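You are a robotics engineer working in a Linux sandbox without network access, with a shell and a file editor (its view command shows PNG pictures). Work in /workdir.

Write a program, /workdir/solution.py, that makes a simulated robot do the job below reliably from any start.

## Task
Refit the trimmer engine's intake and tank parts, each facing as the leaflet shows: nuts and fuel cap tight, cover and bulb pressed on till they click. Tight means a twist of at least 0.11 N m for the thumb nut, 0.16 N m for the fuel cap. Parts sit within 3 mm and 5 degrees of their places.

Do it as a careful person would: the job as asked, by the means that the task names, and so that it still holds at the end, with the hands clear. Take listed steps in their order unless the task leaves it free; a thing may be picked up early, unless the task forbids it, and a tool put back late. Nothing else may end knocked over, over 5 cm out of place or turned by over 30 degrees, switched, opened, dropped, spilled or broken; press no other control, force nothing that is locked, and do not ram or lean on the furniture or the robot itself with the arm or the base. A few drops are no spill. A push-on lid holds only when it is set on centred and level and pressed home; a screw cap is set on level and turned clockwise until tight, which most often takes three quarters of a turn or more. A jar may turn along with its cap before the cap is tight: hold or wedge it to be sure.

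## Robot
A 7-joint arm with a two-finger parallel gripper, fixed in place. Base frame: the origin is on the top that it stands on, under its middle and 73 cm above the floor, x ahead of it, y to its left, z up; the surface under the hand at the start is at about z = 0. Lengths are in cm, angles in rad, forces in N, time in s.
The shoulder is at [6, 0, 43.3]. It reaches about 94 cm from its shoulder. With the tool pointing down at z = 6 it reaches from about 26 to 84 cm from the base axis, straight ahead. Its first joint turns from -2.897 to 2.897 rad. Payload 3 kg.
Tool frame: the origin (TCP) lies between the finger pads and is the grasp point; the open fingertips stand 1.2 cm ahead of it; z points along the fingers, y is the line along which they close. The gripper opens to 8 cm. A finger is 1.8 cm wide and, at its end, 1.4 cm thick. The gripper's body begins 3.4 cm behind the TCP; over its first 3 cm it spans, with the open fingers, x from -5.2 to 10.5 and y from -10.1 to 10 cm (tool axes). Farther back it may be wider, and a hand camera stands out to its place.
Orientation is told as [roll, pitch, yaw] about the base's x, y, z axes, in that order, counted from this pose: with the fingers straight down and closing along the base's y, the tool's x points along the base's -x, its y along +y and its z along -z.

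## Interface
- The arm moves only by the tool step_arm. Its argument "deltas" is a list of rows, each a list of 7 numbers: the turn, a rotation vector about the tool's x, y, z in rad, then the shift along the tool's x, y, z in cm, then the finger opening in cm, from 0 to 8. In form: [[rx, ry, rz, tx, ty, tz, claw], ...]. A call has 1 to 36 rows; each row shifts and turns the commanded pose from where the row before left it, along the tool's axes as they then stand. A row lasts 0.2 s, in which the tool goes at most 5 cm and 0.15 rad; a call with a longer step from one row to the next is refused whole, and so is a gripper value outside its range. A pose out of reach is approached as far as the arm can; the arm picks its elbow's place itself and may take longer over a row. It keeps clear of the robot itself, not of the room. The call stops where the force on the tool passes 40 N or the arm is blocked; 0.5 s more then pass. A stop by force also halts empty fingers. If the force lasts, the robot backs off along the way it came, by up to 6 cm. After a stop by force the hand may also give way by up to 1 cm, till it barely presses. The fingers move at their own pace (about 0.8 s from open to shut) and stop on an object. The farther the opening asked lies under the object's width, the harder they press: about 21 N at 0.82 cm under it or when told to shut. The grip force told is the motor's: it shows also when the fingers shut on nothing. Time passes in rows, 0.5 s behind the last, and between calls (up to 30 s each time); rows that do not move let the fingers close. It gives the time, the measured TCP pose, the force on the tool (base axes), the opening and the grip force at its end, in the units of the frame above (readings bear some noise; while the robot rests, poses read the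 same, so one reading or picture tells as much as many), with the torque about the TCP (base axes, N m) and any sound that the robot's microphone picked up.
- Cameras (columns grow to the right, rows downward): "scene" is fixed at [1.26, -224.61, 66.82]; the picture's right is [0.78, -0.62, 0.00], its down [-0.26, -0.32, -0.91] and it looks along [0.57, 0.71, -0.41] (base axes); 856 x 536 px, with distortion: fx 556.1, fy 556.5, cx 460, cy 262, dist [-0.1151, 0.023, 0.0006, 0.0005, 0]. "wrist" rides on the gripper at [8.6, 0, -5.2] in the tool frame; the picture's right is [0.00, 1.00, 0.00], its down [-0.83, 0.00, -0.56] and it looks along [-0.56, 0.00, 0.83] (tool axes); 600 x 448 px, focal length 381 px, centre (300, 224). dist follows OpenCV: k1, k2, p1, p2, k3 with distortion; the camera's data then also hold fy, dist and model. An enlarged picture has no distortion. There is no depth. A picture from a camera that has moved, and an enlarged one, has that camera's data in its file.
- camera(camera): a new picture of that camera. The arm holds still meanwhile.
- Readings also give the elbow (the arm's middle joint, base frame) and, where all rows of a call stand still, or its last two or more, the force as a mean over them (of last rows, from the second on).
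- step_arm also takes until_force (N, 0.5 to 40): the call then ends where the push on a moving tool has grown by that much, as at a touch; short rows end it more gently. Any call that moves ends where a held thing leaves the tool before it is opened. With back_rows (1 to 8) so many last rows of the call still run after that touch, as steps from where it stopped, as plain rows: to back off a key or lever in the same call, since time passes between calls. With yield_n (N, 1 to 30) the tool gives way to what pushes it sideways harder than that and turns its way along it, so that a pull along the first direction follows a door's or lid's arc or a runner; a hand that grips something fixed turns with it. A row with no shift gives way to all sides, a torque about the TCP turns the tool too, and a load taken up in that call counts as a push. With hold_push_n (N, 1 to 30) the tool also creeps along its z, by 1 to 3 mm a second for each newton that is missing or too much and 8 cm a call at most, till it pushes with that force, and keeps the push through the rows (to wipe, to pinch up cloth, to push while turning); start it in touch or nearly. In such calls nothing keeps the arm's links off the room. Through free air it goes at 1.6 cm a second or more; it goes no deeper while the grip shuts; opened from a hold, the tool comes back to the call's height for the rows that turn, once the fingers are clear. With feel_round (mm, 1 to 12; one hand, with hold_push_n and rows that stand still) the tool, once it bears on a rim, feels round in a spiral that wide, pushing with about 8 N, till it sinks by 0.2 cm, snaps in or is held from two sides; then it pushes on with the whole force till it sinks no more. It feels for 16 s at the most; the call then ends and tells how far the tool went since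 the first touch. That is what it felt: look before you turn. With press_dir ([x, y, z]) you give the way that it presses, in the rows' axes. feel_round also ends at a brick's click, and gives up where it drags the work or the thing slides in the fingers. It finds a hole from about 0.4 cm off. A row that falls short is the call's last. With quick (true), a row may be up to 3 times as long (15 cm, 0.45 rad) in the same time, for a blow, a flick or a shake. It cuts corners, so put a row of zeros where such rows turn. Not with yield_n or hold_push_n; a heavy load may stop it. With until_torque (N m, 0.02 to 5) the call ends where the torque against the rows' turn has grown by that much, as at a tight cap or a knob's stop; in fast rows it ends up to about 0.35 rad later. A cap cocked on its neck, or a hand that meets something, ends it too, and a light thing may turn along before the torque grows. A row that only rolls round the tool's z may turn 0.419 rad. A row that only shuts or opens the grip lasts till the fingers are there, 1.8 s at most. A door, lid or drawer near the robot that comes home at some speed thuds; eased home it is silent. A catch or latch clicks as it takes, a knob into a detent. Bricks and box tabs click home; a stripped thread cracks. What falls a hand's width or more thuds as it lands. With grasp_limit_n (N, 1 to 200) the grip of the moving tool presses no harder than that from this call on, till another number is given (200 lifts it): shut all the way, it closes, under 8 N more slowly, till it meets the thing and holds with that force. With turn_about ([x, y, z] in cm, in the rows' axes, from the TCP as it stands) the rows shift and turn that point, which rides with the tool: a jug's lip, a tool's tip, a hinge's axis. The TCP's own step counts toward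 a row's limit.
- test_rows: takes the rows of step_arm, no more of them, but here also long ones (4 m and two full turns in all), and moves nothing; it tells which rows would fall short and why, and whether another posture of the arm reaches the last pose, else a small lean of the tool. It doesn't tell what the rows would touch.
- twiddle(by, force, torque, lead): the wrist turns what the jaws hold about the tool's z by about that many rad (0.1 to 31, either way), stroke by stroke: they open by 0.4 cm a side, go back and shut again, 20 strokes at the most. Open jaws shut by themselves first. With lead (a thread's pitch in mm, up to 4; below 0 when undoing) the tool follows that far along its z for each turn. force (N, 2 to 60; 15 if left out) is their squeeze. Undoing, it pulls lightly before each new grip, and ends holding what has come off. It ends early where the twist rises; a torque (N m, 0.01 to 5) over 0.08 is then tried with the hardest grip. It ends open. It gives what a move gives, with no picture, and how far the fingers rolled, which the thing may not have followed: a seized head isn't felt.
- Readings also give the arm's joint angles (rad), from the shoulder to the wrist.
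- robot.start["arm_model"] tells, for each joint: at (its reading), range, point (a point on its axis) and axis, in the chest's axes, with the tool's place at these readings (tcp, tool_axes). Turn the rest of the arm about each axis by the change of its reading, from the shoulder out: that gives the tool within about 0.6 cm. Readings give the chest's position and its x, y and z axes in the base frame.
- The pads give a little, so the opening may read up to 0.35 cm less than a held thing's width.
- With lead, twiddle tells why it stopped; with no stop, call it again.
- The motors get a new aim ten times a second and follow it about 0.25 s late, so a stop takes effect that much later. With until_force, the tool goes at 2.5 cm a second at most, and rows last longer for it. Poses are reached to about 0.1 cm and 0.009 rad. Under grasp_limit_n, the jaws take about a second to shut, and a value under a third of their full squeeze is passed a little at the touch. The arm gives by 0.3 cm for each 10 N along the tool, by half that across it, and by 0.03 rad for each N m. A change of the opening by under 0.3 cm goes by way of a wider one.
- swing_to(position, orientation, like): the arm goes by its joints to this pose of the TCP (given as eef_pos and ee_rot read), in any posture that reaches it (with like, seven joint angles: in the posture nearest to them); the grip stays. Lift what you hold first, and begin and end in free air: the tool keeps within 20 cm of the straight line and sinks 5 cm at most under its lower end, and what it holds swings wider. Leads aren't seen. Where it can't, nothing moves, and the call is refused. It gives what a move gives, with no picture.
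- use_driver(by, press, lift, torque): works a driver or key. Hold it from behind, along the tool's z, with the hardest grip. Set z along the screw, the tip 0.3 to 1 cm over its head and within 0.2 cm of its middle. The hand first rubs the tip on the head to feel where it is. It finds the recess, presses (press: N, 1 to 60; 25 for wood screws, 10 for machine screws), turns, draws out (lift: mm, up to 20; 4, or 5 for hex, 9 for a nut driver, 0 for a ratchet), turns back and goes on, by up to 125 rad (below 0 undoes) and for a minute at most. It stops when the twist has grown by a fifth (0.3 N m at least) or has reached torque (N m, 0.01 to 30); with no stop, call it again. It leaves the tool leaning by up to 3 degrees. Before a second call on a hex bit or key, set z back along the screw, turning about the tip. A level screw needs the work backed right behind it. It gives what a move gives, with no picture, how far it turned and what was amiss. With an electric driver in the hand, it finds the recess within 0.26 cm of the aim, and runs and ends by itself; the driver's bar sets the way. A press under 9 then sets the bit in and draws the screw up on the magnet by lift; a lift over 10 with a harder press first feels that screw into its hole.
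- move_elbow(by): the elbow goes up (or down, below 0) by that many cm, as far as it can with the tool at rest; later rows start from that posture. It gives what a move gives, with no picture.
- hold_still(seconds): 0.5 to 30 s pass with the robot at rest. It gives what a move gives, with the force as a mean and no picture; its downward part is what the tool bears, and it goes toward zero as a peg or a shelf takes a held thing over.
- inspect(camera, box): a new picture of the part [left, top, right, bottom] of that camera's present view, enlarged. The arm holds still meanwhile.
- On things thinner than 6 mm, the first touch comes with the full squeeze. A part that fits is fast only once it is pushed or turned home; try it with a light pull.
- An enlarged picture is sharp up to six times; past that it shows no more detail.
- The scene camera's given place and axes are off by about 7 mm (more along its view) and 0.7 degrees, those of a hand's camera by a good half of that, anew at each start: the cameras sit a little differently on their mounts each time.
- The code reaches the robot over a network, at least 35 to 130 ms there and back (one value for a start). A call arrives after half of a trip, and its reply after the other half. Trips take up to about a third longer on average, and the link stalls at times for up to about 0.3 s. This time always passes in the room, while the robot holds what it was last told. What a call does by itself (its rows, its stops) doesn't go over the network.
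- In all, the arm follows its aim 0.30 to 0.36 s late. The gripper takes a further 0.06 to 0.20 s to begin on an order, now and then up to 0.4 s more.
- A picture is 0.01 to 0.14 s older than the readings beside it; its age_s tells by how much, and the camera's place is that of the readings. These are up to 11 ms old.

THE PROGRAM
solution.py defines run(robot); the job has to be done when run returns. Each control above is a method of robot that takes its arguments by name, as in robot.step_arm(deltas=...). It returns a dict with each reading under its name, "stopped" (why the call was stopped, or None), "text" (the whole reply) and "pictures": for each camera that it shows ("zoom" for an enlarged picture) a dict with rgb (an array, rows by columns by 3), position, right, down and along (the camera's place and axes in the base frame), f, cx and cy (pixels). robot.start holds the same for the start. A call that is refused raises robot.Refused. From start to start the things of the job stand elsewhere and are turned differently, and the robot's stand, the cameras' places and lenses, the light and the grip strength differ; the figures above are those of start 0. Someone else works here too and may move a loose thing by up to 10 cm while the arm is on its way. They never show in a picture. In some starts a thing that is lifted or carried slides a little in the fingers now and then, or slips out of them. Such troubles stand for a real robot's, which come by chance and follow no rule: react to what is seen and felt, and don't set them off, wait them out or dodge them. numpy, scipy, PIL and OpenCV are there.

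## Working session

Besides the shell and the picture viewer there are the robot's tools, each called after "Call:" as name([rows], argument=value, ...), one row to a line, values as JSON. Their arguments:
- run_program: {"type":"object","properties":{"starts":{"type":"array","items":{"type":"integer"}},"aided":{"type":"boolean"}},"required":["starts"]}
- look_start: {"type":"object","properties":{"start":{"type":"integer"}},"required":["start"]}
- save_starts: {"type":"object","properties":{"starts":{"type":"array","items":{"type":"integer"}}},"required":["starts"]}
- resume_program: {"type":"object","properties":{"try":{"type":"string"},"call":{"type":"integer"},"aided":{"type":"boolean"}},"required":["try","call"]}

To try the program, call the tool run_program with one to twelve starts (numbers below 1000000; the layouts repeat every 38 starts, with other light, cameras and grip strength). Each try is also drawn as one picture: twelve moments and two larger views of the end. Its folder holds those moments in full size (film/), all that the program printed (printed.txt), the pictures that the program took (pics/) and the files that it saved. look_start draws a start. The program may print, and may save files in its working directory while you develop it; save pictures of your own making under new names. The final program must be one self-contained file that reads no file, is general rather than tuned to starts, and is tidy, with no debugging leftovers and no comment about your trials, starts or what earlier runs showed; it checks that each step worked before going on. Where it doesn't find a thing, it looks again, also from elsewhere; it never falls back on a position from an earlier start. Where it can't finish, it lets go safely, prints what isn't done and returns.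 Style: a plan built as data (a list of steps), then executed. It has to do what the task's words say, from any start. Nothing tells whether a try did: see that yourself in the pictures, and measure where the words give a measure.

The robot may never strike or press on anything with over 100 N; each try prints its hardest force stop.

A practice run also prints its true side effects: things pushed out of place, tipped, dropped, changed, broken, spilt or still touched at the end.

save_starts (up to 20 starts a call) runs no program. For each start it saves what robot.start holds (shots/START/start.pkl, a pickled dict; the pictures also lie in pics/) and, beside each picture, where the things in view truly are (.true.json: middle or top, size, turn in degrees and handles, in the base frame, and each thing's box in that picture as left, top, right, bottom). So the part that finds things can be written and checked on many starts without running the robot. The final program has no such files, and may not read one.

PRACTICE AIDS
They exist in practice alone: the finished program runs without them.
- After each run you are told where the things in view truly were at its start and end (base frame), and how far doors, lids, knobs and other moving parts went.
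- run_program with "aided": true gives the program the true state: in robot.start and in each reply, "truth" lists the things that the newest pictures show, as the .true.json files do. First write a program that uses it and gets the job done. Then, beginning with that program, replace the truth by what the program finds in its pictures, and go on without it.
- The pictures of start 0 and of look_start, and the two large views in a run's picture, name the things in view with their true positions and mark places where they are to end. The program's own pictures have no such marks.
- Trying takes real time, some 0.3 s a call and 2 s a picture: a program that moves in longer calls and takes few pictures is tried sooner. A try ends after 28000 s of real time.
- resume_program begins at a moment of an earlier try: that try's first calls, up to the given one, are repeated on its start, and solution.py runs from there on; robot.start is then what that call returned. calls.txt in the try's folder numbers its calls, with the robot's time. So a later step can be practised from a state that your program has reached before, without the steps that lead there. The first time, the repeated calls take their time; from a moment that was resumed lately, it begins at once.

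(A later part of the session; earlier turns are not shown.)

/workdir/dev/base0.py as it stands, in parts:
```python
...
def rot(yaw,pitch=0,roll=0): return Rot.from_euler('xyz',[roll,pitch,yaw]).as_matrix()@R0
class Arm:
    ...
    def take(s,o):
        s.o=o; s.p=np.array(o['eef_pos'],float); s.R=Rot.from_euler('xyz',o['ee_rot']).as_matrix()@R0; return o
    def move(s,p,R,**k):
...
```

Call:
run_program(starts=[2], aided=true)

```text
start 2: the program ran to its end; ended at 15 s after 18 calls; force stops 0; side effects: none; picture: runs/004_start2/film.png
truly, at the start (base frame, cm): intake gasket middle [38.0, -15.0, 3.1], turned 45.0 degrees; spacer block middle [37.5, 0.0, 2.0], turned 45.0 degrees; carburettor middle [29.2, -7.9, 2.6], turned 45.0 degrees; choke plate middle [44.2, -8.8, 3.8], turned 45.0 degrees; air box middle [25.5, 4.2, 1.9], turned 45.0 degrees; air filter middle [68.9, 30.8, 2.2], turned 45.0 degrees; fuel strainer middle [83.4, 30.4, 2.5], turned 45.0 degrees; thumb nut middle [73.2, 20.2, 2.1], turned 45.0 degrees; thumb nut middle [77.4, 24.4, 2.1], turned 45.0 degrees; filter cover middle [61.5, 38.9, 2.6], turned 45.0 degrees; fuel cap middle [77.8, 38.2, 2.7], turned 45.0 degrees; primer bulb middle [71.1, 44.9, 2.6], turned 45.0 degrees; trimmer engine middle [50.4, 16.8, 9.5], turned 45.0 degrees; brown work board middle [50.9, 15.6, 1.5], turned 45.0 degrees; leaflet middle [24.5, 36.9, 13.3], turned 60.0 degrees
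truly, at the end (base frame, cm): intake gasket middle [38.0, -15.0, 3.1], turned 45.0 degrees; spacer block middle [37.5, 0.0, 2.0], turned 45.0 degrees; carburettor middle [29.2, -7.9, 2.6], turned 45.0 degrees; choke plate middle [44.2, -8.8, 3.8], turned 45.0 degrees; air box middle [25.5, 4.2, 1.9], turned 45.0 degrees; air filter middle [68.9, 30.8, 2.2], turned 45.0 degrees; fuel strainer middle [83.4, 30.4, 2.5], turned 45.0 degrees; thumb nut middle [73.2, 20.2, 2.1], turned 45.0 degrees; thumb nut middle [77.4, 24.4, 2.1], turned 45.0 degrees; filter cover middle [61.5, 38.9, 2.6], turned 45.0 degrees; fuel cap middle [77.8, 38.2, 2.7], turned 45.0 degrees; primer bulb middle [71.1, 44.9, 2.6], turned 45.0 degrees; trimmer engine middle [50.4, 16.8, 9.5], turned 45.0 degrees; brown work board middle [50.9, 15.6, 1.5], turned 45.0 degrees
.8, 38.2, 2.7], 'size': [4.3, 4.3, 2.9], 'yaw': 45.0, 'tilt': 0, 'foot_top_z': [1.2, 4.1]}, {'name': 'primer bulb', 'centre': [71.1, 44.9, 2.6], 'size': [2.4, 2.3, 2.7], 'yaw': 45.0, 'tilt': 0, 'foot_top_z': [1.2, 3.9]}, {'name': 'trimmer engine', 'centre': [50.4, 16.8, 9.5], 'size': [26.0, 26.5, 16.6], 'yaw': 45.0, 'tilt': 0, 'foot_top_z': [1.2, 17.8]}, {'name': 'brown work board', 'centre': [50.9, 15.6, 1.5], 'size': [76.0, 34.0, 3.0], 'yaw': 45.0, 'tilt': 0, 'foot_top_z': [0.0, 3.0]}]
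eng135z (448, 600, 3) {'position': array([66.38,  0.83, 42.09]), 'right': array([-0.7048, -0.7094, -0.0021]), 'down': array([-0.5843,  0.5788,  0.5688]), 'along': array([-0.4023,  0.4022, -0.8225]), 'f': 762.8, 'cx': 300.0, 'cy': 224.0, 'age_s': 0.09}
move [53.41 19.81 39.85] [ 0.01 -0.01 -0.4 ] [-0.0081  0.0009 -0.0086] None [] 9.9
eng45 (448, 600, 3) {'position': array([50.29, 16.9 , 48.56]), 'right': array([-0.7058,  0.7083, -0.0108]), 'down': array([ 0.7084,  0.7058, -0.0025]), 'along': array([ 0.0059, -0.0094, -0.9999]), 'f': 381.4, 'cx': 300.0, 'cy': 224.0, 'age_s': 0.096}
eng45z (448, 600, 3) {'position': array([50.29, 16.89, 48.57]), 'right': array([-0.7063,  0.7078, -0.0105]), 'down': array([ 0.7079,  0.7063, -0.0027]), 'along': array([ 0.0055, -0.0093, -0.9999]), 'f': 762.8, 'cx': 300.0, 'cy': 224.0, 'age_s': 0.076}
move [38.01 -1.99 32.85] [-0.11  0.08 -0.04] [ 0.0021 -0.002   0.0013] None [] 12.2
left (448, 600, 3) {'position': array([34.9 , -4.91, 41.96]), 'right': array([-0.7068,  0.7074,  0.0031]), 'down': array([ 0.7074,  0.7068, -0.0043]), 'along': array([-5.3e-03, -8.0e-04, -1.0e+00]), 'f': 381.4, 'cx': 300.0, 'cy': 224.0, 'age_s': 0.077}
leftz (448, 600, 3) {'position': array([34.91, -4.91, 41.97]), 'right': array([-0.7068,  0.7074,  0.0029]), 'down': array([ 0.7074,  0.7068, -0.0045]), 'along': array([-0.0053, -0.0012, -1.    ]), 'f': 672.7, 'cx': 300.0, 'cy': 224.0, 'age_s': 0.091}
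move [69.01 29.01 34.64] [ 0.09 -0.24 -0.05] [ 0.005   0.     -0.0032] None [] 15.2
right (448, 600, 3) {'position': array([64.28, 23.99, 42.07]), 'right': array([-0.7038,  0.7104,  0.0044]), 'down': array([0.68  , 0.6719, 0.2935]), 'along': array([ 0.2055,  0.2097, -0.956 ]), 'f': 381.4, 'cx': 300.0, 'cy': 224.0, 'age_s': 0.096}
rightz (448, 600, 3) {'position': array([64.27, 23.99, 42.07]), 'right': array([-0.7038,  0.7103,  0.0044]), 'down': array([0.6798, 0.6718, 0.2943]), 'along': array([ 0.2061,  0.2102, -0.9557]), 'f': 672.7, 'cx': 300.0, 'cy': 224.0, 'age_s': 0.076}
```

```bash
cd /workdir; ls runs/004_start2 runs/004_start2/*/; cat runs/004_start2/calls.txt | cut -c1-200; head -c 3500 runs/004_start2/printed.txt; cat > dev/mont.py <<'E'
import sys
from PIL import Image
def mont(files,out='/workdir/pics/m.png',cols=2,scale=1):
    ims=[Image.open(f).convert('RGB') if isinstance(f,str) else Image.fromarray(f) for f in files]
    ims=[i.resize((int(i.width*scale),int(i.height*scale)),Image.LANCZOS) for i in ims] if scale!=1 else ims
    w=max(i.width for i in ims);h=max(i.height for i in ims)
    W=Image.new('RGB',(w*cols,h*((len(ims)+cols-1)//cols)))
    for k,i in enumerate(ims): W.paste(i,(w*(k%cols),h*(k//cols)))
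    W.save(out)
if __name__=='__main__': mont(sys.argv[3:],cols=int(sys.argv[1]),scale=float(sys.argv[2]))
E
cd runs/004_start2; python3 ../../dev/mont.py 2 1 $(find . -name 'leaf[0-3].png' | sort)  $(find . -name leaf.png)
```

```text
runs/004_start2:
calls.txt
eng135.pkl
eng135.png
eng135z.pkl
eng135z.png
eng45.pkl
eng45.png
eng45z.pkl
eng45z.png
film
film.png
leaf.pkl
leaf.png
leaf0.pkl
leaf0.png
leaf1.pkl
leaf1.png
leaf2.pkl
leaf2.png
leaf3.pkl
leaf3.png
left.pkl
left.png
leftz.pkl
leftz.png
pics
printed.txt
right.pkl
right.png
rightz.pkl
rightz.png
solution.py

runs/004_start2/film/:
00_0s.png
01_0s.png
02_7s.png
03_7s.png
04_7s.png
05_7s.png
06_12s.png
07_12s.png
08_12s.png
09_12s.png
10_15s.png
11_15s.png

runs/004_start2/pics/:
000_scene.json
000_scene.png
000_wrist.json
000_wrist.png
002_wrist.json
002_wrist.png
003_zoom.json
003_zoom.png
004_zoom.json
004_zoom.png
005_zoom.json
005_zoom.png
006_zoom.json
006_zoom.png
009_wrist.json
009_wrist.png
010_zoom.json
010_zoom.png
012_wrist.json
012_wrist.png
013_zoom.json
013_zoom.png
016_wrist.json
016_wrist.png
017_zoom.json
017_zoom.png
019_wrist.json
019_wrist.png
020_zoom.json
020_zoom.png
1 4.5 s step_arm
2 4.6 s camera
3 4.6 s inspect
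4 4.7 s inspect
5 4.8 s inspect
6 4.9 s inspect
7 6.6 s step_arm
8 6.7 s camera
9 6.8 s inspect
10 9.9 s step_arm
11 10.0 s camera
12 10.0 s inspect
13 12.2 s step_arm
14 12.2 s camera
15 12.3 s inspect
16 15.2 s step_arm
17 15.3 s camera
18 15.4 s inspect
move [49.71 22.34 39.37] [-0.07 -0.03 -0.02] [ 0.002 -0.     0.   ] None [] 4.5
leaf (448, 600, 3) {'position': array([58.11, 17.34, 41.22]), 'right': array([-0.5001, -0.866 ,  0.0019]), 'down': array([-0.5051,  0.2935,  0.8115]), 'along': array([-0.7033,  0.4049, -0.5843]), 'f': 381.4, 'cx': 300.0, 'cy': 224.0, 'age_s': 0.102}
taken
dict_keys(['stopped', 'text', 'taken', 'truth', 'pictures'])
leaf0 (448, 600, 3) {'position': array([58.1 , 17.34, 41.22]), 'right': array([-0.5006, -0.8657,  0.0021]), 'down': array([-0.5049,  0.2939,  0.8116]), 'along': array([-0.7031,  0.4053, -0.5842]), 'f': 1203.3, 'cx': 568.2, 'cy': 391.2, 'age_s': 0.083}
leaf1 (448, 600, 3) {'position': array([58.1 , 17.34, 41.23]), 'right': array([-0.5011, -0.8654,  0.0021]), 'down': array([-0.5047,  0.2942,  0.8116]), 'along': array([-0.7029,  0.4057, -0.5842]), 'f': 1203.3, 'cx': 0.3, 'cy': 391.2, 'age_s': 0.096}
leaf2 (448, 600, 3) {'position': array([58.1 , 17.34, 41.23]), 'right': array([-0.5015, -0.8652,  0.0021]), 'down': array([-0.5045,  0.2944,  0.8116]), 'along': array([-0.7027,  0.406 , -0.5842]), 'f': 1203.3, 'cx': 568.2, 'cy': 12.6, 'age_s': 0.087}
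leaf3 (448, 600, 3) {'position': array([58.1 , 17.33, 41.23]), 'right': array([-0.5018, -0.865 ,  0.0021]), 'down': array([-0.5045,  0.2945,  0.8116]), 'along': array([-0.7026,  0.4062, -0.5842]), 'f': 1203.3, 'cx': 0.3, 'cy': 12.6, 'age_s': 0.1}
3.15 times; it has an f, cx and cy of its own
move [60.23  6.97 36.86] [0.1  0.05 0.18] [-0.002   0.009   0.0038] None [] 6.6
eng135 (448, 600, 3) {'position': array([66.39,  0.83, 42.1 ]), 'right': array([-0.7048, -0.7094, -0.0022]), 'down': array([-0.5842,  0.5786,  0.5692]), 'along': array([-0.4025,  0.4025, -0.8222]), 'f': 381.4, 'cx': 300.0, 'cy': 224.0, 'age_s': 0.076}
[{'name': 'intake gasket', 'centre': [38.0, -15.0, 3.1], 'size': [5.6, 3.2, 0.2], 'yaw': 45.0, 'tilt': 0, 'foot_top_z': [3.0, 3.2]}, {'name': 'spacer block', 'centre': [37.5, 0.0, 2.0], 'size': [5.6, 3.2, 1.6], 'yaw': 45.0, 'tilt': 0, 'foot_top_z': [1.2, 2.8]}, {'name': 'carburettor', 'centre': [29.2, -7.9, 2.6], 'size': [5.4, 5.7, 2.8], 'yaw': 45.0, 'tilt': 0, 'foot_top_z': [1.2, 4.0]}, {'name': 'choke plate', 'centre': [44.2, -8.8, 3.8], 'size': [8.4, 3.4, 1.5], 'yaw': 45.0, 'tilt': 0, 'foot_top_z': [3.0, 4.5]}, {'name': 'air box', 'centre': [25.5, 4.2, 1.9], 'size': [8.8, 5.4, 1.4], 'yaw': 45.0, 'tilt': 0, 'foot_top_z': [1.2, 2.6]}, {'name': 'air filter', 'centre': [68.9, 30.8, 2.2], 'size': [7.5, 4.1, 2.0], 'yaw': 45.0, 'tilt': 0, 'foot_top_z': [1.2, 3.2]}, {'name': 'fuel strainer', 'centre': [83.4, 30.4, 2.5], 'size': [3.1, 3.0, 2.5], 'yaw': 45.0, 'tilt': 0, 'foot_top_z': [1.2, 3.7]}, {'name': 'thumb nut', 'centre': [73.2, 20.2, 2.1], 'size': [1.6, 1.5, 1.8], 'yaw': 45.0, 'tilt': 0, 'foot_top_z': [1.2, 3.0]}, {'name': 'thumb nut', 'centre': [77.4, 24.4, 2.1], 'size': [1.6, 1.5, 1.8], 'yaw': 45.0, 'tilt': 0, 'foot_top_z': [1.2, 3.0]}, {'name': 'filter cover',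 'centre': [61.5, 38.9, 2.6], 'size': [8.8, 5.4, 2.8], 'yaw': 45.0, 'tilt': 0, 'foot_top_z': [1.2, 4.0]}, {'name': 'fuel cap', 'centre': [77.8, 38.2, 2.7], 'size': [4.3, 4.3, 2.9], 'yaw': 45.0, 'tilt': 0, 'foot_top_z': [1.2, 4.1]}, {'name': 'primer bulb', 'centre': [71.1, 44.9, 2.6], 'size': [2.4, 2.3, 2.7], 'yaw': 45.0, 'tilt': 0, 'foot_top_z': [1.2, 3.9]}, {'name': 'trimmer engine', 'centre': [50.4, 16.8, 9.5], 'size': [26.0, 26.5, 16.6], 'yaw': 45.0, 'tilt': 0, 'foot_top_z': [1.2, 17.8]}, {'name': 'brown work board', 'centre': [50.9, 1
```

View /workdir/pics/m.png

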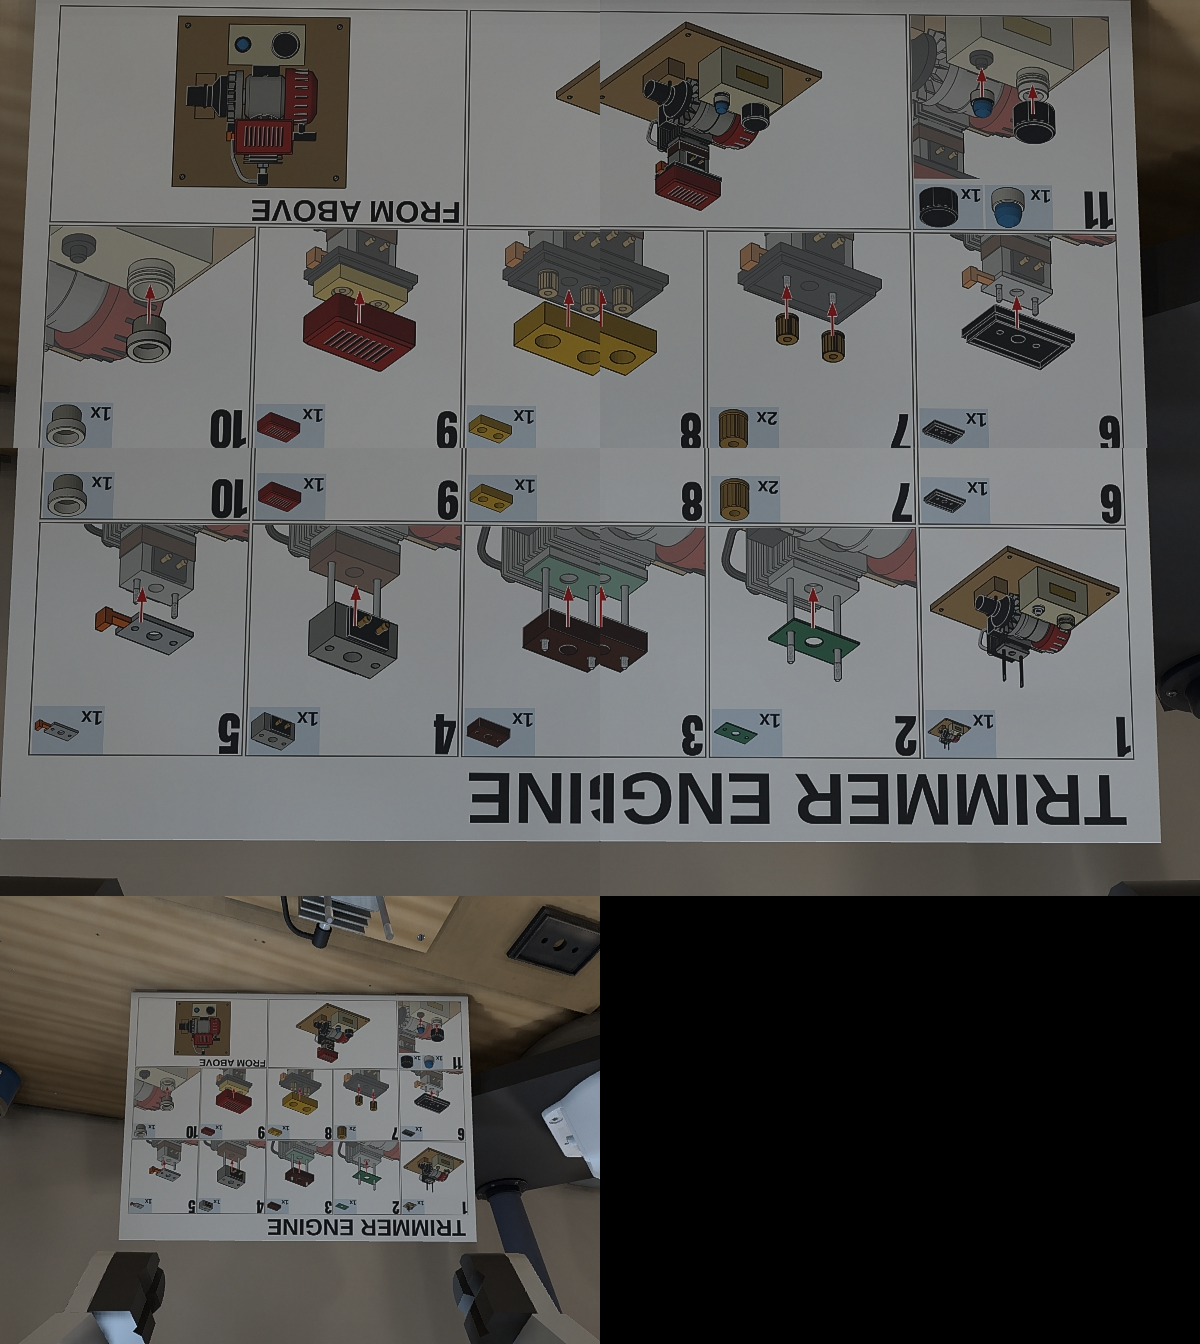

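```bash
cd /workdir/runs/004_start2; python3 ../../dev/mont.py 2 1.4 eng135z.png eng45z.png leftz.png rightz.png
```

```text
(no output)
```

View /workdir/pics/m.png

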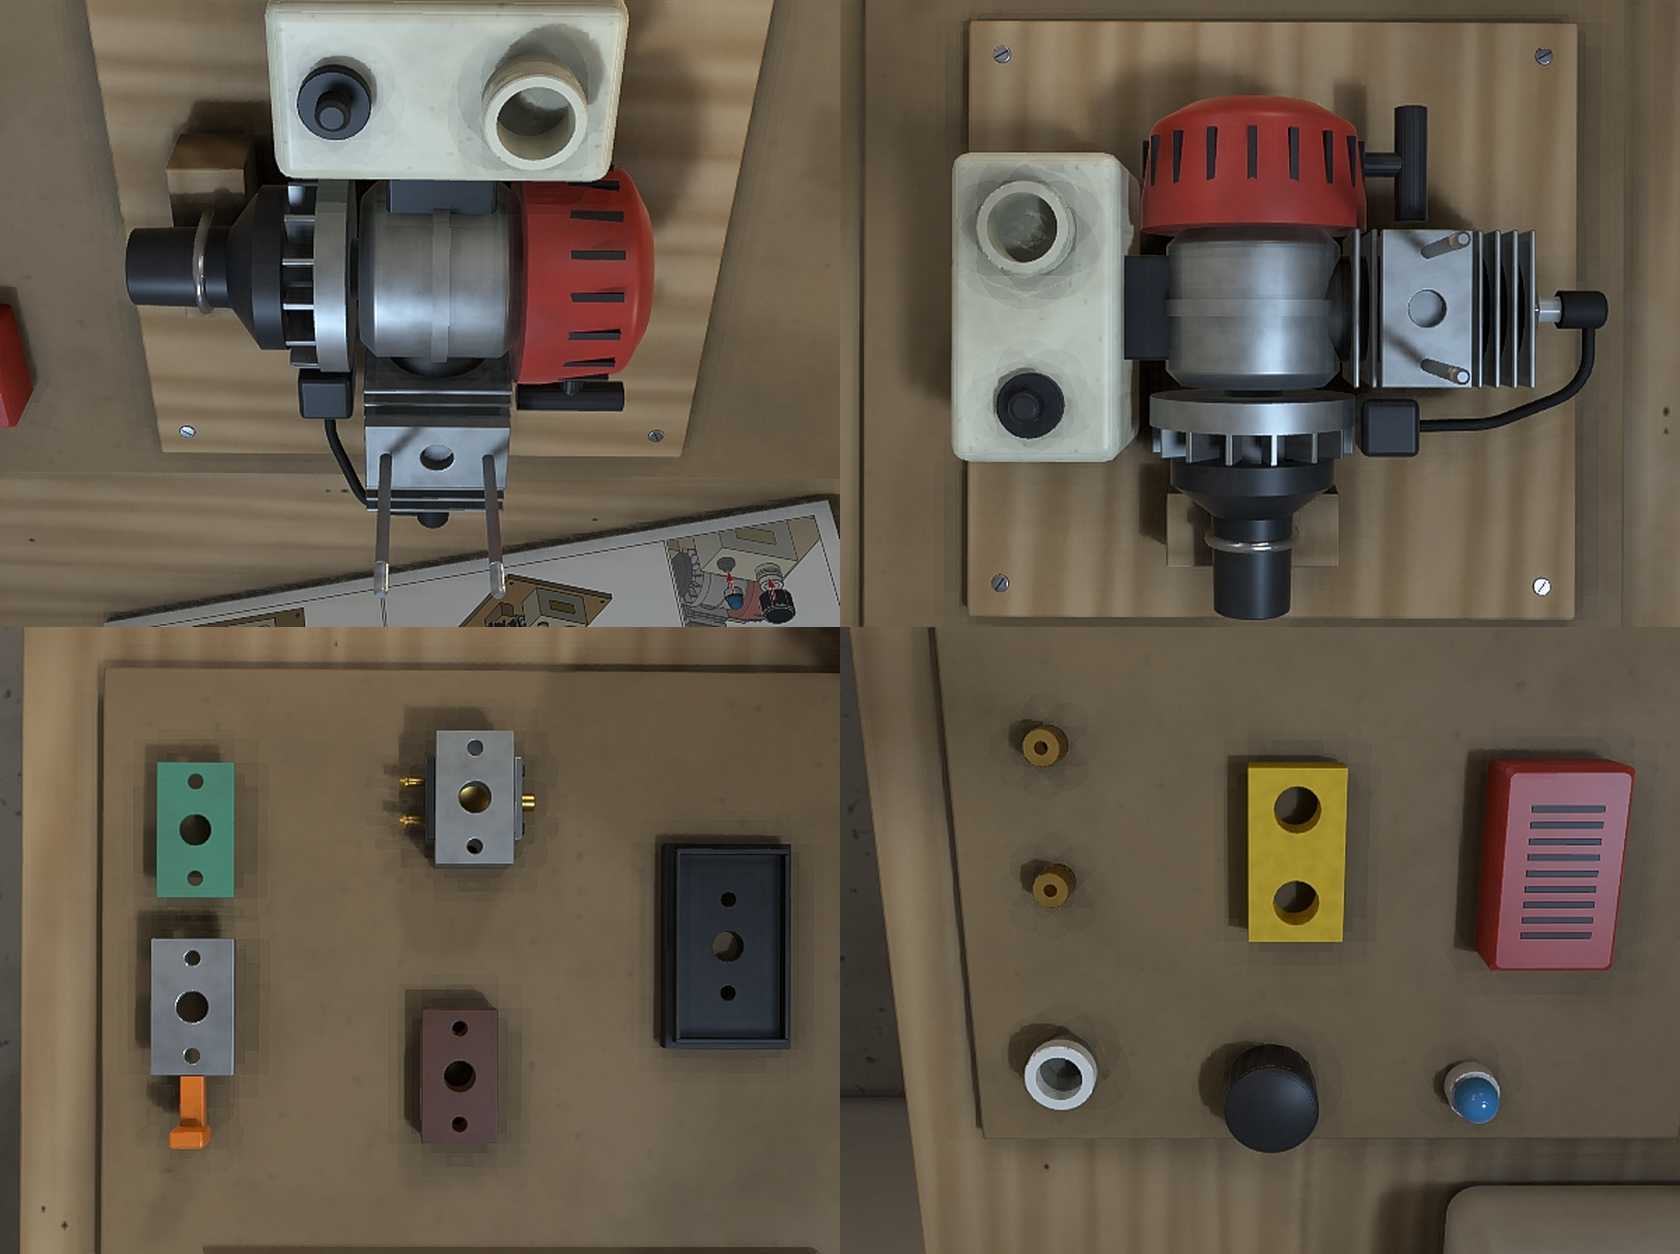

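View /workdir/runs/004_start2/film.png

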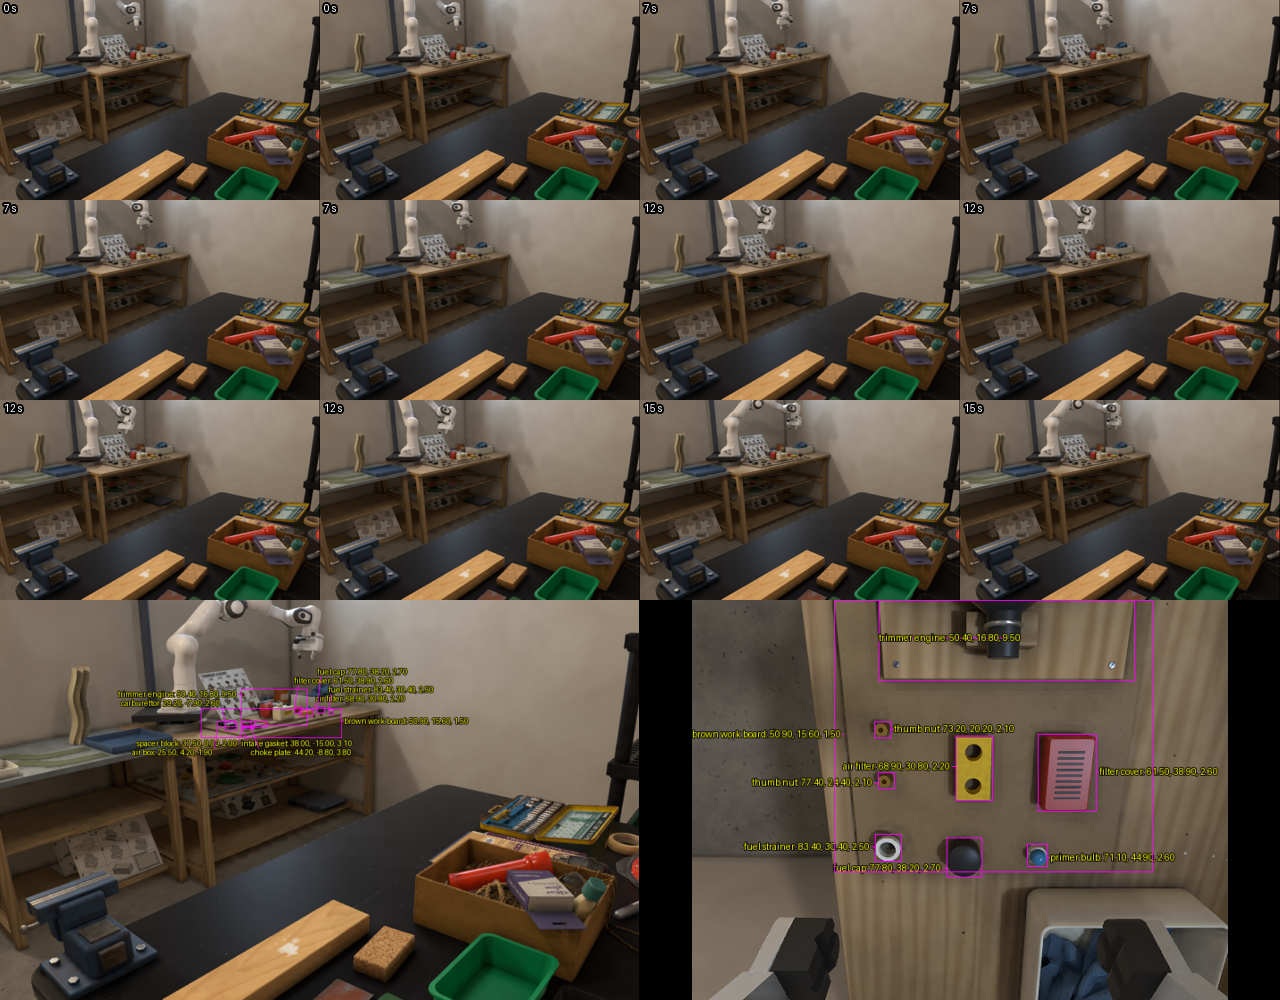

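```bash
cd /workdir; python3 - <<'E'
import pickle,numpy as np
for s in range(12):
    d=pickle.load(open(f'shots/{s}/start.pkl','rb')); w=d['pictures']['wrist']
    print(s,(w['position']-d['eef_pos']).round(2),d['ee_rot'],w['right'],w['along'],w['f'],w['cx'],w['cy'],w.get('dist'),w['rgb'].shape, (np.array(d['arm_model']['tcp'])+d['chest position']-d['eef_pos']).round(2))
E
cat dev/base0.py > solution.py; cat >> solution.py <<'E'
def run(robot):
    a=Arm(robot); D=np.radians
    def show(tag,o): print(tag,o['time'],o['eef_pos'],o['ee_rot'],o['force'],o['ft_torque'],o['finger_gap'])
    o=a.move([50,10,32],rot(D(45))); print(o['text'])
    for i in range(3): show('hold',robot.hold_still(seconds=0.5))
    print(robot.hold_still(seconds=0.5)['text'])
    for i in range(2): show('zero',robot.step_arm(deltas=[[0,0,0,0,0,0,8]]))
    for i in range(6): show('x+.03',robot.step_arm(deltas=[[0,0,0,0.03,0,0,8]]))
    for i in range(6): show('x-.03',robot.step_arm(deltas=[[0,0,0,-0.03,0,0,8]]))
    for i in range(3): show('z+1',robot.step_arm(deltas=[[0,0,0,0,0,1,8]]))
    for i in range(3): show('z-1',robot.step_arm(deltas=[[0,0,0,0,0,-1,8]]+[[0,0,0,0,0,0,8]]*4))
    o=a.take(robot.hold_still(seconds=2)); print(o)
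    for nm,p in (('str',[83.4,30.4,3.5]),('cap',[77.8,38.2,3.5]),('bulb',[71.1,44.9,2.7]),('nut',[77.4,24.4,3.5]),('box',[25.5,4.2,2.7]),('carb',[29.2,-7.9,3.5])):
        for pitch in (0,-0.15,-0.3):
            R=rot(np.arctan2(p[1],p[0]-6),pitch)
            row=[*Rot.from_matrix(a.R.T@R).as_rotvec(),*(a.R.T@(np.array(p)-a.p)),8]
            t=robot.test_rows(deltas=[[float(v) for v in row]]); t.pop('truth',0)
            print(nm,pitch,t)
E
```

```text
0 [-8.77  0.    5.14] [0.0, 0.0, 0.0] [-1.1e-03  1.0e+00 -6.0e-04] [ 5.627e-01  1.000e-04 -8.266e-01] 381.4 300.0 224.0 None (448, 600, 3) [0.01 0.01 0.03]
1 [-8.69 -0.11  5.13] [0.0, 0.0, 0.0] [-9.e-04  1.e+00 -3.e-04] [ 5.630e-01  3.000e-04 -8.264e-01] 381.4 300.0 224.0 None (448, 600, 3) [0.01 0.01 0.01]
2 [-8.73 -0.02  5.15] [0.0, 0.0, 0.0] [-7.e-04  1.e+00  5.e-04] [ 5.620e-01  8.000e-04 -8.271e-01] 381.4 300.0 224.0 None (448, 600, 3) [-0.   -0.01  0.  ]
3 [-8.64  0.09  5.12] [0.0, 0.0, 0.0] [-9.0e-04  1.0e+00  1.4e-03] [ 0.5621  0.0016 -0.8271] 381.4 300.0 224.0 None (448, 600, 3) [ 0.   -0.01 -0.02]
4 [-8.55 -0.01  5.14] [0.0, 0.0, 0.0] [-5.e-04  1.e+00  5.e-04] [ 5.621e-01  7.000e-04 -8.270e-01] 381.4 300.0 224.0 None (448, 600, 3) [-0.01 -0.02  0.01]
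5 [-8.74  0.06  5.11] [0.0, 0.0, 0.0] [-8.0e-04  1.0e+00 -1.1e-03] [ 5.616e-01 -5.000e-04 -8.274e-01] 381.4 300.0 224.0 None (448, 600, 3) [ 0.   -0.04  0.01]
6 [-8.55 -0.11  5.12] [0.0, 0.0, 0.0] [-4.e-04  1.e+00 -4.e-04] [ 5.630e-01 -1.000e-04 -8.265e-01] 381.4 300.0 224.0 None (448, 600, 3) [ 0.02 -0.01  0.01]
7 [-8.68  0.08  5.11] [0.0, 0.0, 0.0] [-1.8e-03  1.0e+00  1.0e-04] [ 0.5626  0.0011 -0.8267] 381.4 300.0 224.0 None (448, 600, 3) [0.   0.01 0.  ]
8 [-8.68 -0.1   5.12] [0.0, 0.0, 0.0] [ 4.0e-04  1.0e+00 -1.2e-03] [ 0.5616 -0.0012 -0.8274] 381.4 300.0 224.0 None (448, 600, 3) [0.   0.   0.01]
9 [-8.5   0.01  5.12] [0.0, 0.0, 0.0] [ 0.001  1.    -0.   ] [ 5.621e-01 -6.000e-04 -8.271e-01] 381.4 300.0 224.0 None (448, 600, 3) [-0.01  0.    0.01]
10 [-8.57 -0.14  5.1 ] [0.0, 0.0, 0.0] [0.0017 1.     0.0012] [ 5.630e-01  1.000e-04 -8.265e-01] 381.4 300.0 224.0 None (448, 600, 3) [-0.01 -0.01 -0.02]
11 [-8.53  0.11  5.09] [0.0, 0.0, 0.0] [-2.0e-04  1.0e+00 -1.7e-03] [ 0.5632 -0.0013 -0.8263] 381.4 300.0 224.0 None (448, 600, 3) [0.01 0.   0.  ]
```

Call:
run_program(starts=[2])

```text
start 2: the program ran to its end; ended at 30 s after 44 calls; force stops 0; side effects: none; picture: runs/005_start2/film.png
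truly, at the start (base frame, cm): intake gasket middle [38.0, -15.0, 3.1], turned 45.0 degrees; spacer block middle [37.5, 0.0, 2.0], turned 45.0 degrees; carburettor middle [29.2, -7.9, 2.6], turned 45.0 degrees; choke plate middle [44.2, -8.8, 3.8], turned 45.0 degrees; air box middle [25.5, 4.2, 1.9], turned 45.0 degrees; air filter middle [68.9, 30.8, 2.2], turned 45.0 degrees; fuel strainer middle [83.4, 30.4, 2.5], turned 45.0 degrees; thumb nut middle [73.2, 20.2, 2.1], turned 45.0 degrees; thumb nut middle [77.4, 24.4, 2.1], turned 45.0 degrees; filter cover middle [61.5, 38.9, 2.6], turned 45.0 degrees; fuel cap middle [77.8, 38.2, 2.7], turned 45.0 degrees; primer bulb middle [71.1, 44.9, 2.6], turned 45.0 degrees; trimmer engine middle [50.4, 16.8, 9.5], turned 45.0 degrees; brown work board middle [50.9, 15.6, 1.5], turned 45.0 degrees; leaflet middle [24.5, 36.9, 13.3], turned 60.0 degrees
truly, at the end (base frame, cm): intake gasket middle [38.0, -15.0, 3.1], turned 45.0 degrees; spacer block middle [37.5, 0.0, 2.0], turned 45.0 degrees; carburettor middle [29.2, -7.9, 2.6], turned 45.0 degrees; choke plate middle [44.2, -8.8, 3.8], turned 45.0 degrees; air box middle [25.5, 4.2, 1.9], turned 45.0 degrees; air filter middle [68.9, 30.8, 2.2], turned 45.0 degrees; fuel strainer middle [83.4, 30.4, 2.5], turned 45.0 degrees; thumb nut middle [73.2, 20.2, 2.1], turned 45.0 degrees; thumb nut middle [77.4, 24.4, 2.1], turned 45.0 degrees; filter cover middle [61.5, 38.9, 2.6], turned 45.0 degrees; fuel cap middle [77.8, 38.2, 2.7], turned 45.0 degrees; primer bulb middle [71.1, 44.9, 2.6], turned 45.0 degrees; trimmer engine middle [50.4, 16.8, 9.5], turned 45.0 degrees; brown work board middle [50.9, 15.6, 1.5], turned 45.0 degrees; leaflet middle [24.5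, 36.9, 13.3], turned 60.0 degrees
e; it does with the tool turned by [0.297, -0.436, 0.0] rad about the base axes)', 'pictures': {}}
bulb -0.15 {'stopped': None, 'text': 'every row is in reach', 'every row is in reach': '', 'pictures': {}}
bulb -0.3 {'stopped': None, 'text': 'every row is in reach', 'every row is in reach': '', 'pictures': {}}
nut 0 {'stopped': None, 'text': 'every row is in reach', 'every row is in reach': '', 'pictures': {}}
nut -0.15 {'stopped': None, 'text': 'every row is in reach', 'every row is in reach': '', 'pictures': {}}
nut -0.3 {'stopped': None, 'text': 'every row is in reach', 'every row is in reach': '', 'pictures': {}}
box 0 {'stopped': None, 'text': 'would fall short: row 1 (row 1: joint 4, 6 at its end (1 is at the shoulder); short by 2.6 cm and 0.035 rad; no clear posture reaches the last pose from here; it does with the tool turned by [-0.227, 0.14, 0.0] rad about the base axes)', 'would fall short': 'row 1 (row 1: joint 4, 6 at its end (1 is at the shoulder); short by 2.6 cm and 0.035 rad; no clear posture reaches the last pose from here; it does with the tool turned by [-0.227, 0.14, 0.0] rad about the base axes)', 'pictures': {}}
box -0.15 {'stopped': None, 'text': "would fall short: row 1 (row 1: the arm would meet the robot's body; short by 1.5 cm and 0.017 rad; no clear posture reaches the last pose from here; it does with the tool turned by [-0.052, 0.262, 0.0] rad about the base axes)", 'would fall short': "row 1 (row 1: the arm would meet the robot's body; short by 1.5 cm and 0.017 rad; no clear posture reaches the last pose from here; it does with the tool turned by [-0.052, 0.262, 0.0] rad about the base axes)", 'pictures': {}}
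box -0.3 {'stopped': None, 'text': "would fall short: row 1 (row 1: the arm would meet the robot's body; short by 2.5 cm and 0.035 rad; no clear posture reaches the last pose from here; it does with the tool turned by [-0.105, 0.506, 0.0] rad about the base axes)", 'would fall short': "row 1 (row 1: the arm would meet the robot's body; short by 2.5 cm and 0.035 rad; no clear posture reaches the last pose from here; it does with the tool turned by [-0.105, 0.506, 0.0] rad about the base axes)", 'pictures': {}}
carb 0 {'stopped': None, 'text': 'every row is in reach', 'every row is in reach': '', 'pictures': {}}
carb -0.15 {'stopped': None, 'text': 'every row is in reach', 'every row is in reach': '', 'pictures': {}}
carb -0.3 {'stopped': None, 'text': 'every row is in reach', 'every row is in reach': '', 'pictures': {}}
```

```bash
cd /workdir; cat $(ls -d runs/* | tail -1)/printed.txt | cut -c1-700 | head -48
```

```text
move [50. 10. 32.] [-0.06  0.01  0.14] [-0.     -0.003   0.0006] None [] 1.9
time: 1.9
eef_pos: [49.94, 10.01, 32.14]
ee_rot: [0.0, 0.003, 0.786]
force: [0.2, -0.4, 0.5]
ft_torque: [0.01, 0.0, -0.03]
finger_gap: 8.0
gripper_force: 0.1
joint angles: [0.353, -0.124, -0.127, 2.524, -0.024, 0.742, -0.543]
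elbow: [10.45, 0.56, 75.81]
joints allow a turn about the tool's z of: [2.618, -3.142]
chest position: [0.01, -0.0, 43.29]
chest axes: [[1.0, 0.0, 0.0], [0.0, 1.0, 0.0], [0.0, 0.0, 1.0]]
hold 3.0 [49.91, 10.06, 32.11] [0.0, 0.004, 0.782] [0.0, -0.4, 0.3] [-0.02, 0.01, 0.0] 8.0
hold 4.0 [49.91, 10.06, 32.11] [0.0, 0.004, 0.782] [0.8, 0.1, -0.5] [-0.01, -0.01, 0.0] 8.0
hold 5.1 [49.91, 10.06, 32.11] [0.0, 0.004, 0.782] [-0.1, 0.1, 0.2] [0.0, -0.01, 0.0] 8.0
time: 6.1
eef_pos: [49.91, 10.06, 32.11]
ee_rot: [0.0, 0.004, 0.782]
force: [0.2, -0.5, -0.4]
mean force: [-0.27, -0.03, -0.04]
ft_torque: [0.04, 0.0, -0.01]
finger_gap: 8.0
gripper_force: 0.0
joint angles: [0.353, -0.122, -0.127, 2.524, -0.026, 0.742, -0.538]
elbow: [10.42, 0.57, 75.7]
chest position: [0.01, -0.0, 43.29]
chest axes: [[1.0, 0.0, 0.0], [0.0, 1.0, 0.0], [0.0, 0.0, 1.0]]
zero 7.0 [49.91, 10.06, 32.11] [0.0, 0.004, 0.782] [0.0, -0.7, 0.1] [-0.02, 0.0, 0.01] 8.0
zero 7.9 [49.91, 10.06, 32.11] [0.0, 0.004, 0.782] [0.0, 1.2, -0.6] [0.0, 0.0, 0.0] 8.0
x+.03 8.8 [49.91, 10.05, 32.03] [0.0, 0.004, 0.782] [-0.3, -0.3, -0.8] [0.01, -0.01, 0.0] 8.0
x+.03 9.7 [49.91, 10.05, 32.03] [0.0, 0.004, 0.782] [1.2, 0.3, -0.2] [0.0, -0.04, 0.04] 8.0
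x+.03 10.6 [49.89, 9.98, 32.01] [0.0, 0.004, 0.782] [0.1, 0.3, -0.4] [0.02, 0.01, 0.03] 8.0
x+.03 11.5 [49.89, 9.98, 32.01] [0.0, 0.004, 0.782] [-0.4, 0.3, 0.8] [-0.01, 0.02, 0.0] 8.0
x+.03 12.4 [49.89, 9.98, 32.01] [0.0, 0.004, 0.782] [-0.6, 0.3, 0.8] [-0.02, 0.03, -0.02] 8.0
x+.03 13.3 [49.79, 9.88, 32.0] [0.0, 0.004, 0.782] [-0.4, -0.1, 0.6] [-0.02, 0.03, -0.06] 8.0
x-.03 14.2 [49.88, 9.87, 32.02] [0.0, 0.004, 0.782] [-0.3, 0.1, -0.7] [0.01, 0.03, 0.03] 8.0
x-.03 15.2 [49.87, 9.87, 32.01] [0.0, 0.004, 0.782] [0.6, 0.5, 0.1] [0.0, -0.03, 0.02] 8.0
x-.03 16.1 [50.0, 9.87, 31.99] [0.0, 0.004, 0.782] [0.5, 0.9, 0.1] [-0.01, 0.01, 0.03] 8.0
x-.03 16.9 [50.0, 9.96, 31.98] [0.0, 0.004, 0.782] [0.8, -0.7, 0.5] [0.0, 0.02, 0.0] 8.0
x-.03 17.9 [49.99, 9.96, 31.98] [0.0, 0.004, 0.782] [0.2, 0.6, -0.8] [0.0, 0.0, -0.01] 8.0
x-.03 18.8 [49.99, 9.96, 31.98] [0.0, 0.004, 0.782] [0.4, 0.1, -0.1] [0.02, -0.01, -0.02] 8.0
z+1 19.7 [49.99, 9.98, 30.96] [0.0, 0.004, 0.782] [0.4, 0.2, 0.7] [0.0, 0.03, 0.01] 8.0
z+1 20.6 [50.03, 10.1, 29.92] [0.0, 0.004, 0.782] [1.1, -0.4, -0.3] [-0.01, 0.01, -0.01] 8.0
z+1 21.5 [50.04, 10.08, 28.98] [0.0, 0.004, 0.782] [-0.9, 0.0, -0.4] [0.0, -0.03, 0.03] 8.0
z-1 23.2 [50.01, 10.09, 29.95] [0.0, 0.004, 0.782] [0.0, 0.1, 0.0] [-0.02, 0.0, 0.03] 8.0
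z-1 24.9 [50.02, 10.08, 31.0] [0.0, 0.004, 0.782] [-0.1, 0.0, -0.3] [0.0, 0.03, 0.0] 8.0
z-1 26.6 [49.98, 10.1, 32.12] [0.0, 0.004, 0.782] [-1.0, 0.8, -0.1] [0.0, 0.01, -0.01] 8.0
```

```bash
cd /workdir; cat $(ls -d runs/* | tail -1)/printed.txt | tail -19 | head -9 | sed "s/'would fall short': .*//" | cut -c1-900
```

```text
{'stopped': None, 'text': 'time: 29.1\neef_pos: [49.98, 10.1, 32.12]\nee_rot: [0.0, 0.004, 0.782]\nforce: [-0.4, -0.3, 0.6]\nmean force: [0.03, -0.2, 0.19]\nft_torque: [0.01, 0.0, 0.03]\nfinger_gap: 8.0\ngripper_force: 0.0\njoint angles: [0.347, -0.12, -0.122, 2.522, -0.024, 0.744, -0.538]\nelbow: [10.62, 0.42, 75.6]\nchest position: [0.01, -0.0, 43.29]\nchest axes: [[1.0, 0.0, 0.0], [0.0, 1.0, 0.0], [0.0, 0.0, 1.0]]', 'time': 29.1, 'eef_pos': [49.98, 10.1, 32.12], 'ee_rot': [0.0, 0.004, 0.782], 'force': [-0.4, -0.3, 0.6], 'mean force': [0.03, -0.2, 0.19], 'ft_torque': [0.01, 0.0, 0.03], 'finger_gap': 8.0, 'gripper_force': 0.0, 'joint angles': [0.347, -0.12, -0.122, 2.522, -0.024, 0.744, -0.538], 'elbow': [10.62, 0.42, 75.6], 'chest position': [0.01, -0.0, 43.29], 'chest axes': [[1.0, 0.0, 0.0], [0.0, 1.0, 0.0], [0.0, 0.0, 1.0]], 'pictures': {}}
str 0 {'stopped': None, 'text': 'would fall short: row 1 (row 1: the arm is stretched; short by 5.2 cm and 0.035 rad; no clear posture reaches the last pose from here)', 
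str -0.15 {'stopped': None, 'text': 'would fall short: row 1 (row 1: the arm is stretched; short by 2.6 cm and 0.017 rad; no clear posture reaches the last pose from here)', 
str -0.3 {'stopped': None, 'text': 'would fall short: row 1 (row 1: the arm is stretched; short by 0.4 cm and 0.0 rad; no clear posture reaches the last pose from here)', 
cap 0 {'stopped': None, 'text': 'would fall short: row 1 (row 1: the arm is stretched; short by 3.3 cm and 0.017 rad; no clear posture reaches the last pose from here)', 
cap -0.15 {'stopped': None, 'text': 'would fall short: row 1 (row 1: the arm is stretched; short by 0.6 cm and 0.0 rad; no clear posture reaches the last pose from here)', 
cap -0.3 {'stopped': None, 'text': 'every row is in reach', 'every row is in reach': '', 'pictures': {}}
bulb 0 {'stopped': None, 'text': 'would fall short: row 1 (row 1: the arm is stretched; short by 1.3 cm and 0.0 rad; no clear posture reaches the last pose from here; it does with the tool turned by [0.297, -0.436, 0.0] rad about the base axes)', 
bulb -0.15 {'stopped': None, 'text': 'every row is in reach', 'every row is in reach': '', 'pictures': {}}
```

```bash
cd /workdir; cat > dev/base0.py <<'E'
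import numpy as np, cv2, pickle
from scipy.spatial.transform import Rotation as Rot
R0=np.diag([-1.,1.,-1.]); D=np.radians
def rot(yaw,pitch=0,roll=0): return Rot.from_euler('xyz',[roll,pitch,yaw]).as_matrix()@R0
class Arm:
    def __init__(s,robot):
        s.r=robot; o=s.o=robot.start; s.claw=8; s.p=np.array(o['eef_pos'],float); s.e=np.array(o['ee_rot'][::-1]); s.log={}
        w=o['pictures']['wrist']; R=rot(*s.e); s.ct=R.T@(w['position']-s.p); s.cR=R.T@np.array([w['right'],w['down'],w['along']]).T
    def move(s,p,yaw,pitch=0,**k):
        p=np.array(p,float); e=np.array([yaw,pitch,0])
        n=int(max(np.linalg.norm(p-s.p)/4,np.linalg.norm(e-s.e)/0.14))+1
        rows=[];Rc=rot(*s.e)
        for i in range(n):
            Rn=rot(*(s.e+(e-s.e)*(i+1)/n))
            rows.append([*Rot.from_matrix(Rc.T@Rn).as_rotvec(),*(Rc.T@(p-s.p)/n),s.claw]); Rc=Rn
        rows+=[[0,0,0,0,0,0,s.claw]]*5
        for i in range(0,len(rows),36): o=s.o=s.r.step_arm(deltas=[[float(v) for v in r] for r in rows[i:i+36]],**k)
        s.p=p;s.e=e
        print('move',p.round(2),(o['eef_pos']-p).round(2),Rot.from_matrix(rot(*o['ee_rot'][::-1]).T@Rc).as_rotvec().round(4),o['stopped'],o['time'])
        return o
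    def aim(s,t,d,yaw,pitch=0):
        R=rot(yaw,pitch); c=np.array(t)-d*(R@s.cR[:,2])
        s.move(c-R@s.ct,yaw,pitch)
    def snap(s,name,at=None,zoom=4):
        box=None
        if at is not None:
            R=rot(*s.o['ee_rot'][::-1]); q=s.cR.T@(R.T@(np.array(at)-s.o['eef_pos'])-s.ct)
            w,h=300/zoom,224/zoom
            u,v=np.clip(381.4*q[0]/q[2]+300,w,600-w),np.clip(381.4*q[1]/q[2]+224,h,448-h)
            box=[int(u-w),int(v-h),int(u+w),int(v+h)]
        o=s.r.inspect(camera='wrist',box=box) if box else s.r.camera(camera='wrist')
        pic=o['pictures']['zoom' if box else 'wrist']
        cv2.imwrite(name+'.png',pic['rgb'][...,::-1]); pickle.dump((pic,s.o,box),open(name+'.pkl','wb'))
E
cat dev/base0.py > solution.py; cat >> solution.py <<'E'
def run(robot):
    a=Arm(robot)
    stud=[45.8,21.4,14]; neck=[54.5,8.2,8]; seat=[59.3,13,7]
    for i,(y,p) in enumerate([(-45,0.3),(0,0),(45,-0.3),(45,0.6),(90,0.1),(135,-0.4),(135,0.6),(180,0),(215,0.3)]):
        a.aim([50.4,16.8,8],38,D(y),p); a.snap(f'e{i}'); a.snap(f'e{i}_stud',stud,3); a.snap(f'e{i}_tank',[57,10.6,7],3.3)
    a.aim([57,10.6,7],28,D(135),-0.5); a.snap('t0'); a.snap('t0_neck',neck,5); a.snap('t0_seat',seat,6)
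    a.move([45,0,28],D(90))
    L=dict(gasket=[38,-15,3],spacer=[37.5,0,2],carb=[29.2,-7.9,2.6],choke=[44.2,-8.8,3.4],box=[25.5,4.2,1.9])
    for i,(y,p,d) in enumerate([(150,-0.45,36),(100,0.6,36),(-30,0.1,36)]):
        a.aim([35,-5,2],d,D(y),p); a.snap(f'l{i}')
        for k,v in L.items(): a.snap(f'l{i}_{k}',v,4 if k in('box','choke') else 5)
    a.move([45,0,30],D(45)); a.move([62,22,30],D(45))
    L=dict(filter=[68.9,30.8,2.2],strainer=[83.4,30.4,2.5],nut=[73.2,20.2,2.1],cover=[61.5,38.9,2.6],cap=[77.8,38.2,2.7],bulb=[71.1,44.9,2.6])
    for i,(y,p,d) in enumerate([(70,-0.4,42),(30,0.4,38),(-10,0,38)]):
        a.aim([72,32,2],d,D(y),p); a.snap(f'r{i}')
        for k,v in L.items(): a.snap(f'r{i}_{k}',v,4 if k in('cover','filter') else 6)
    a.move([62,25,27],D(45))
    for c in (8,5,3,1.5,0):
        a.claw=c; a.move(a.p,D(45)); a.snap(f'f{c}'); print(a.o['finger_gap'],a.o['gripper_force'])
    for i in range(8):
        a.move(a.p+[0.03,0,0],a.e[0]+0.002); a.snap(f's{i}',[73,33,2],3)
E
```

```text
(no output)
```

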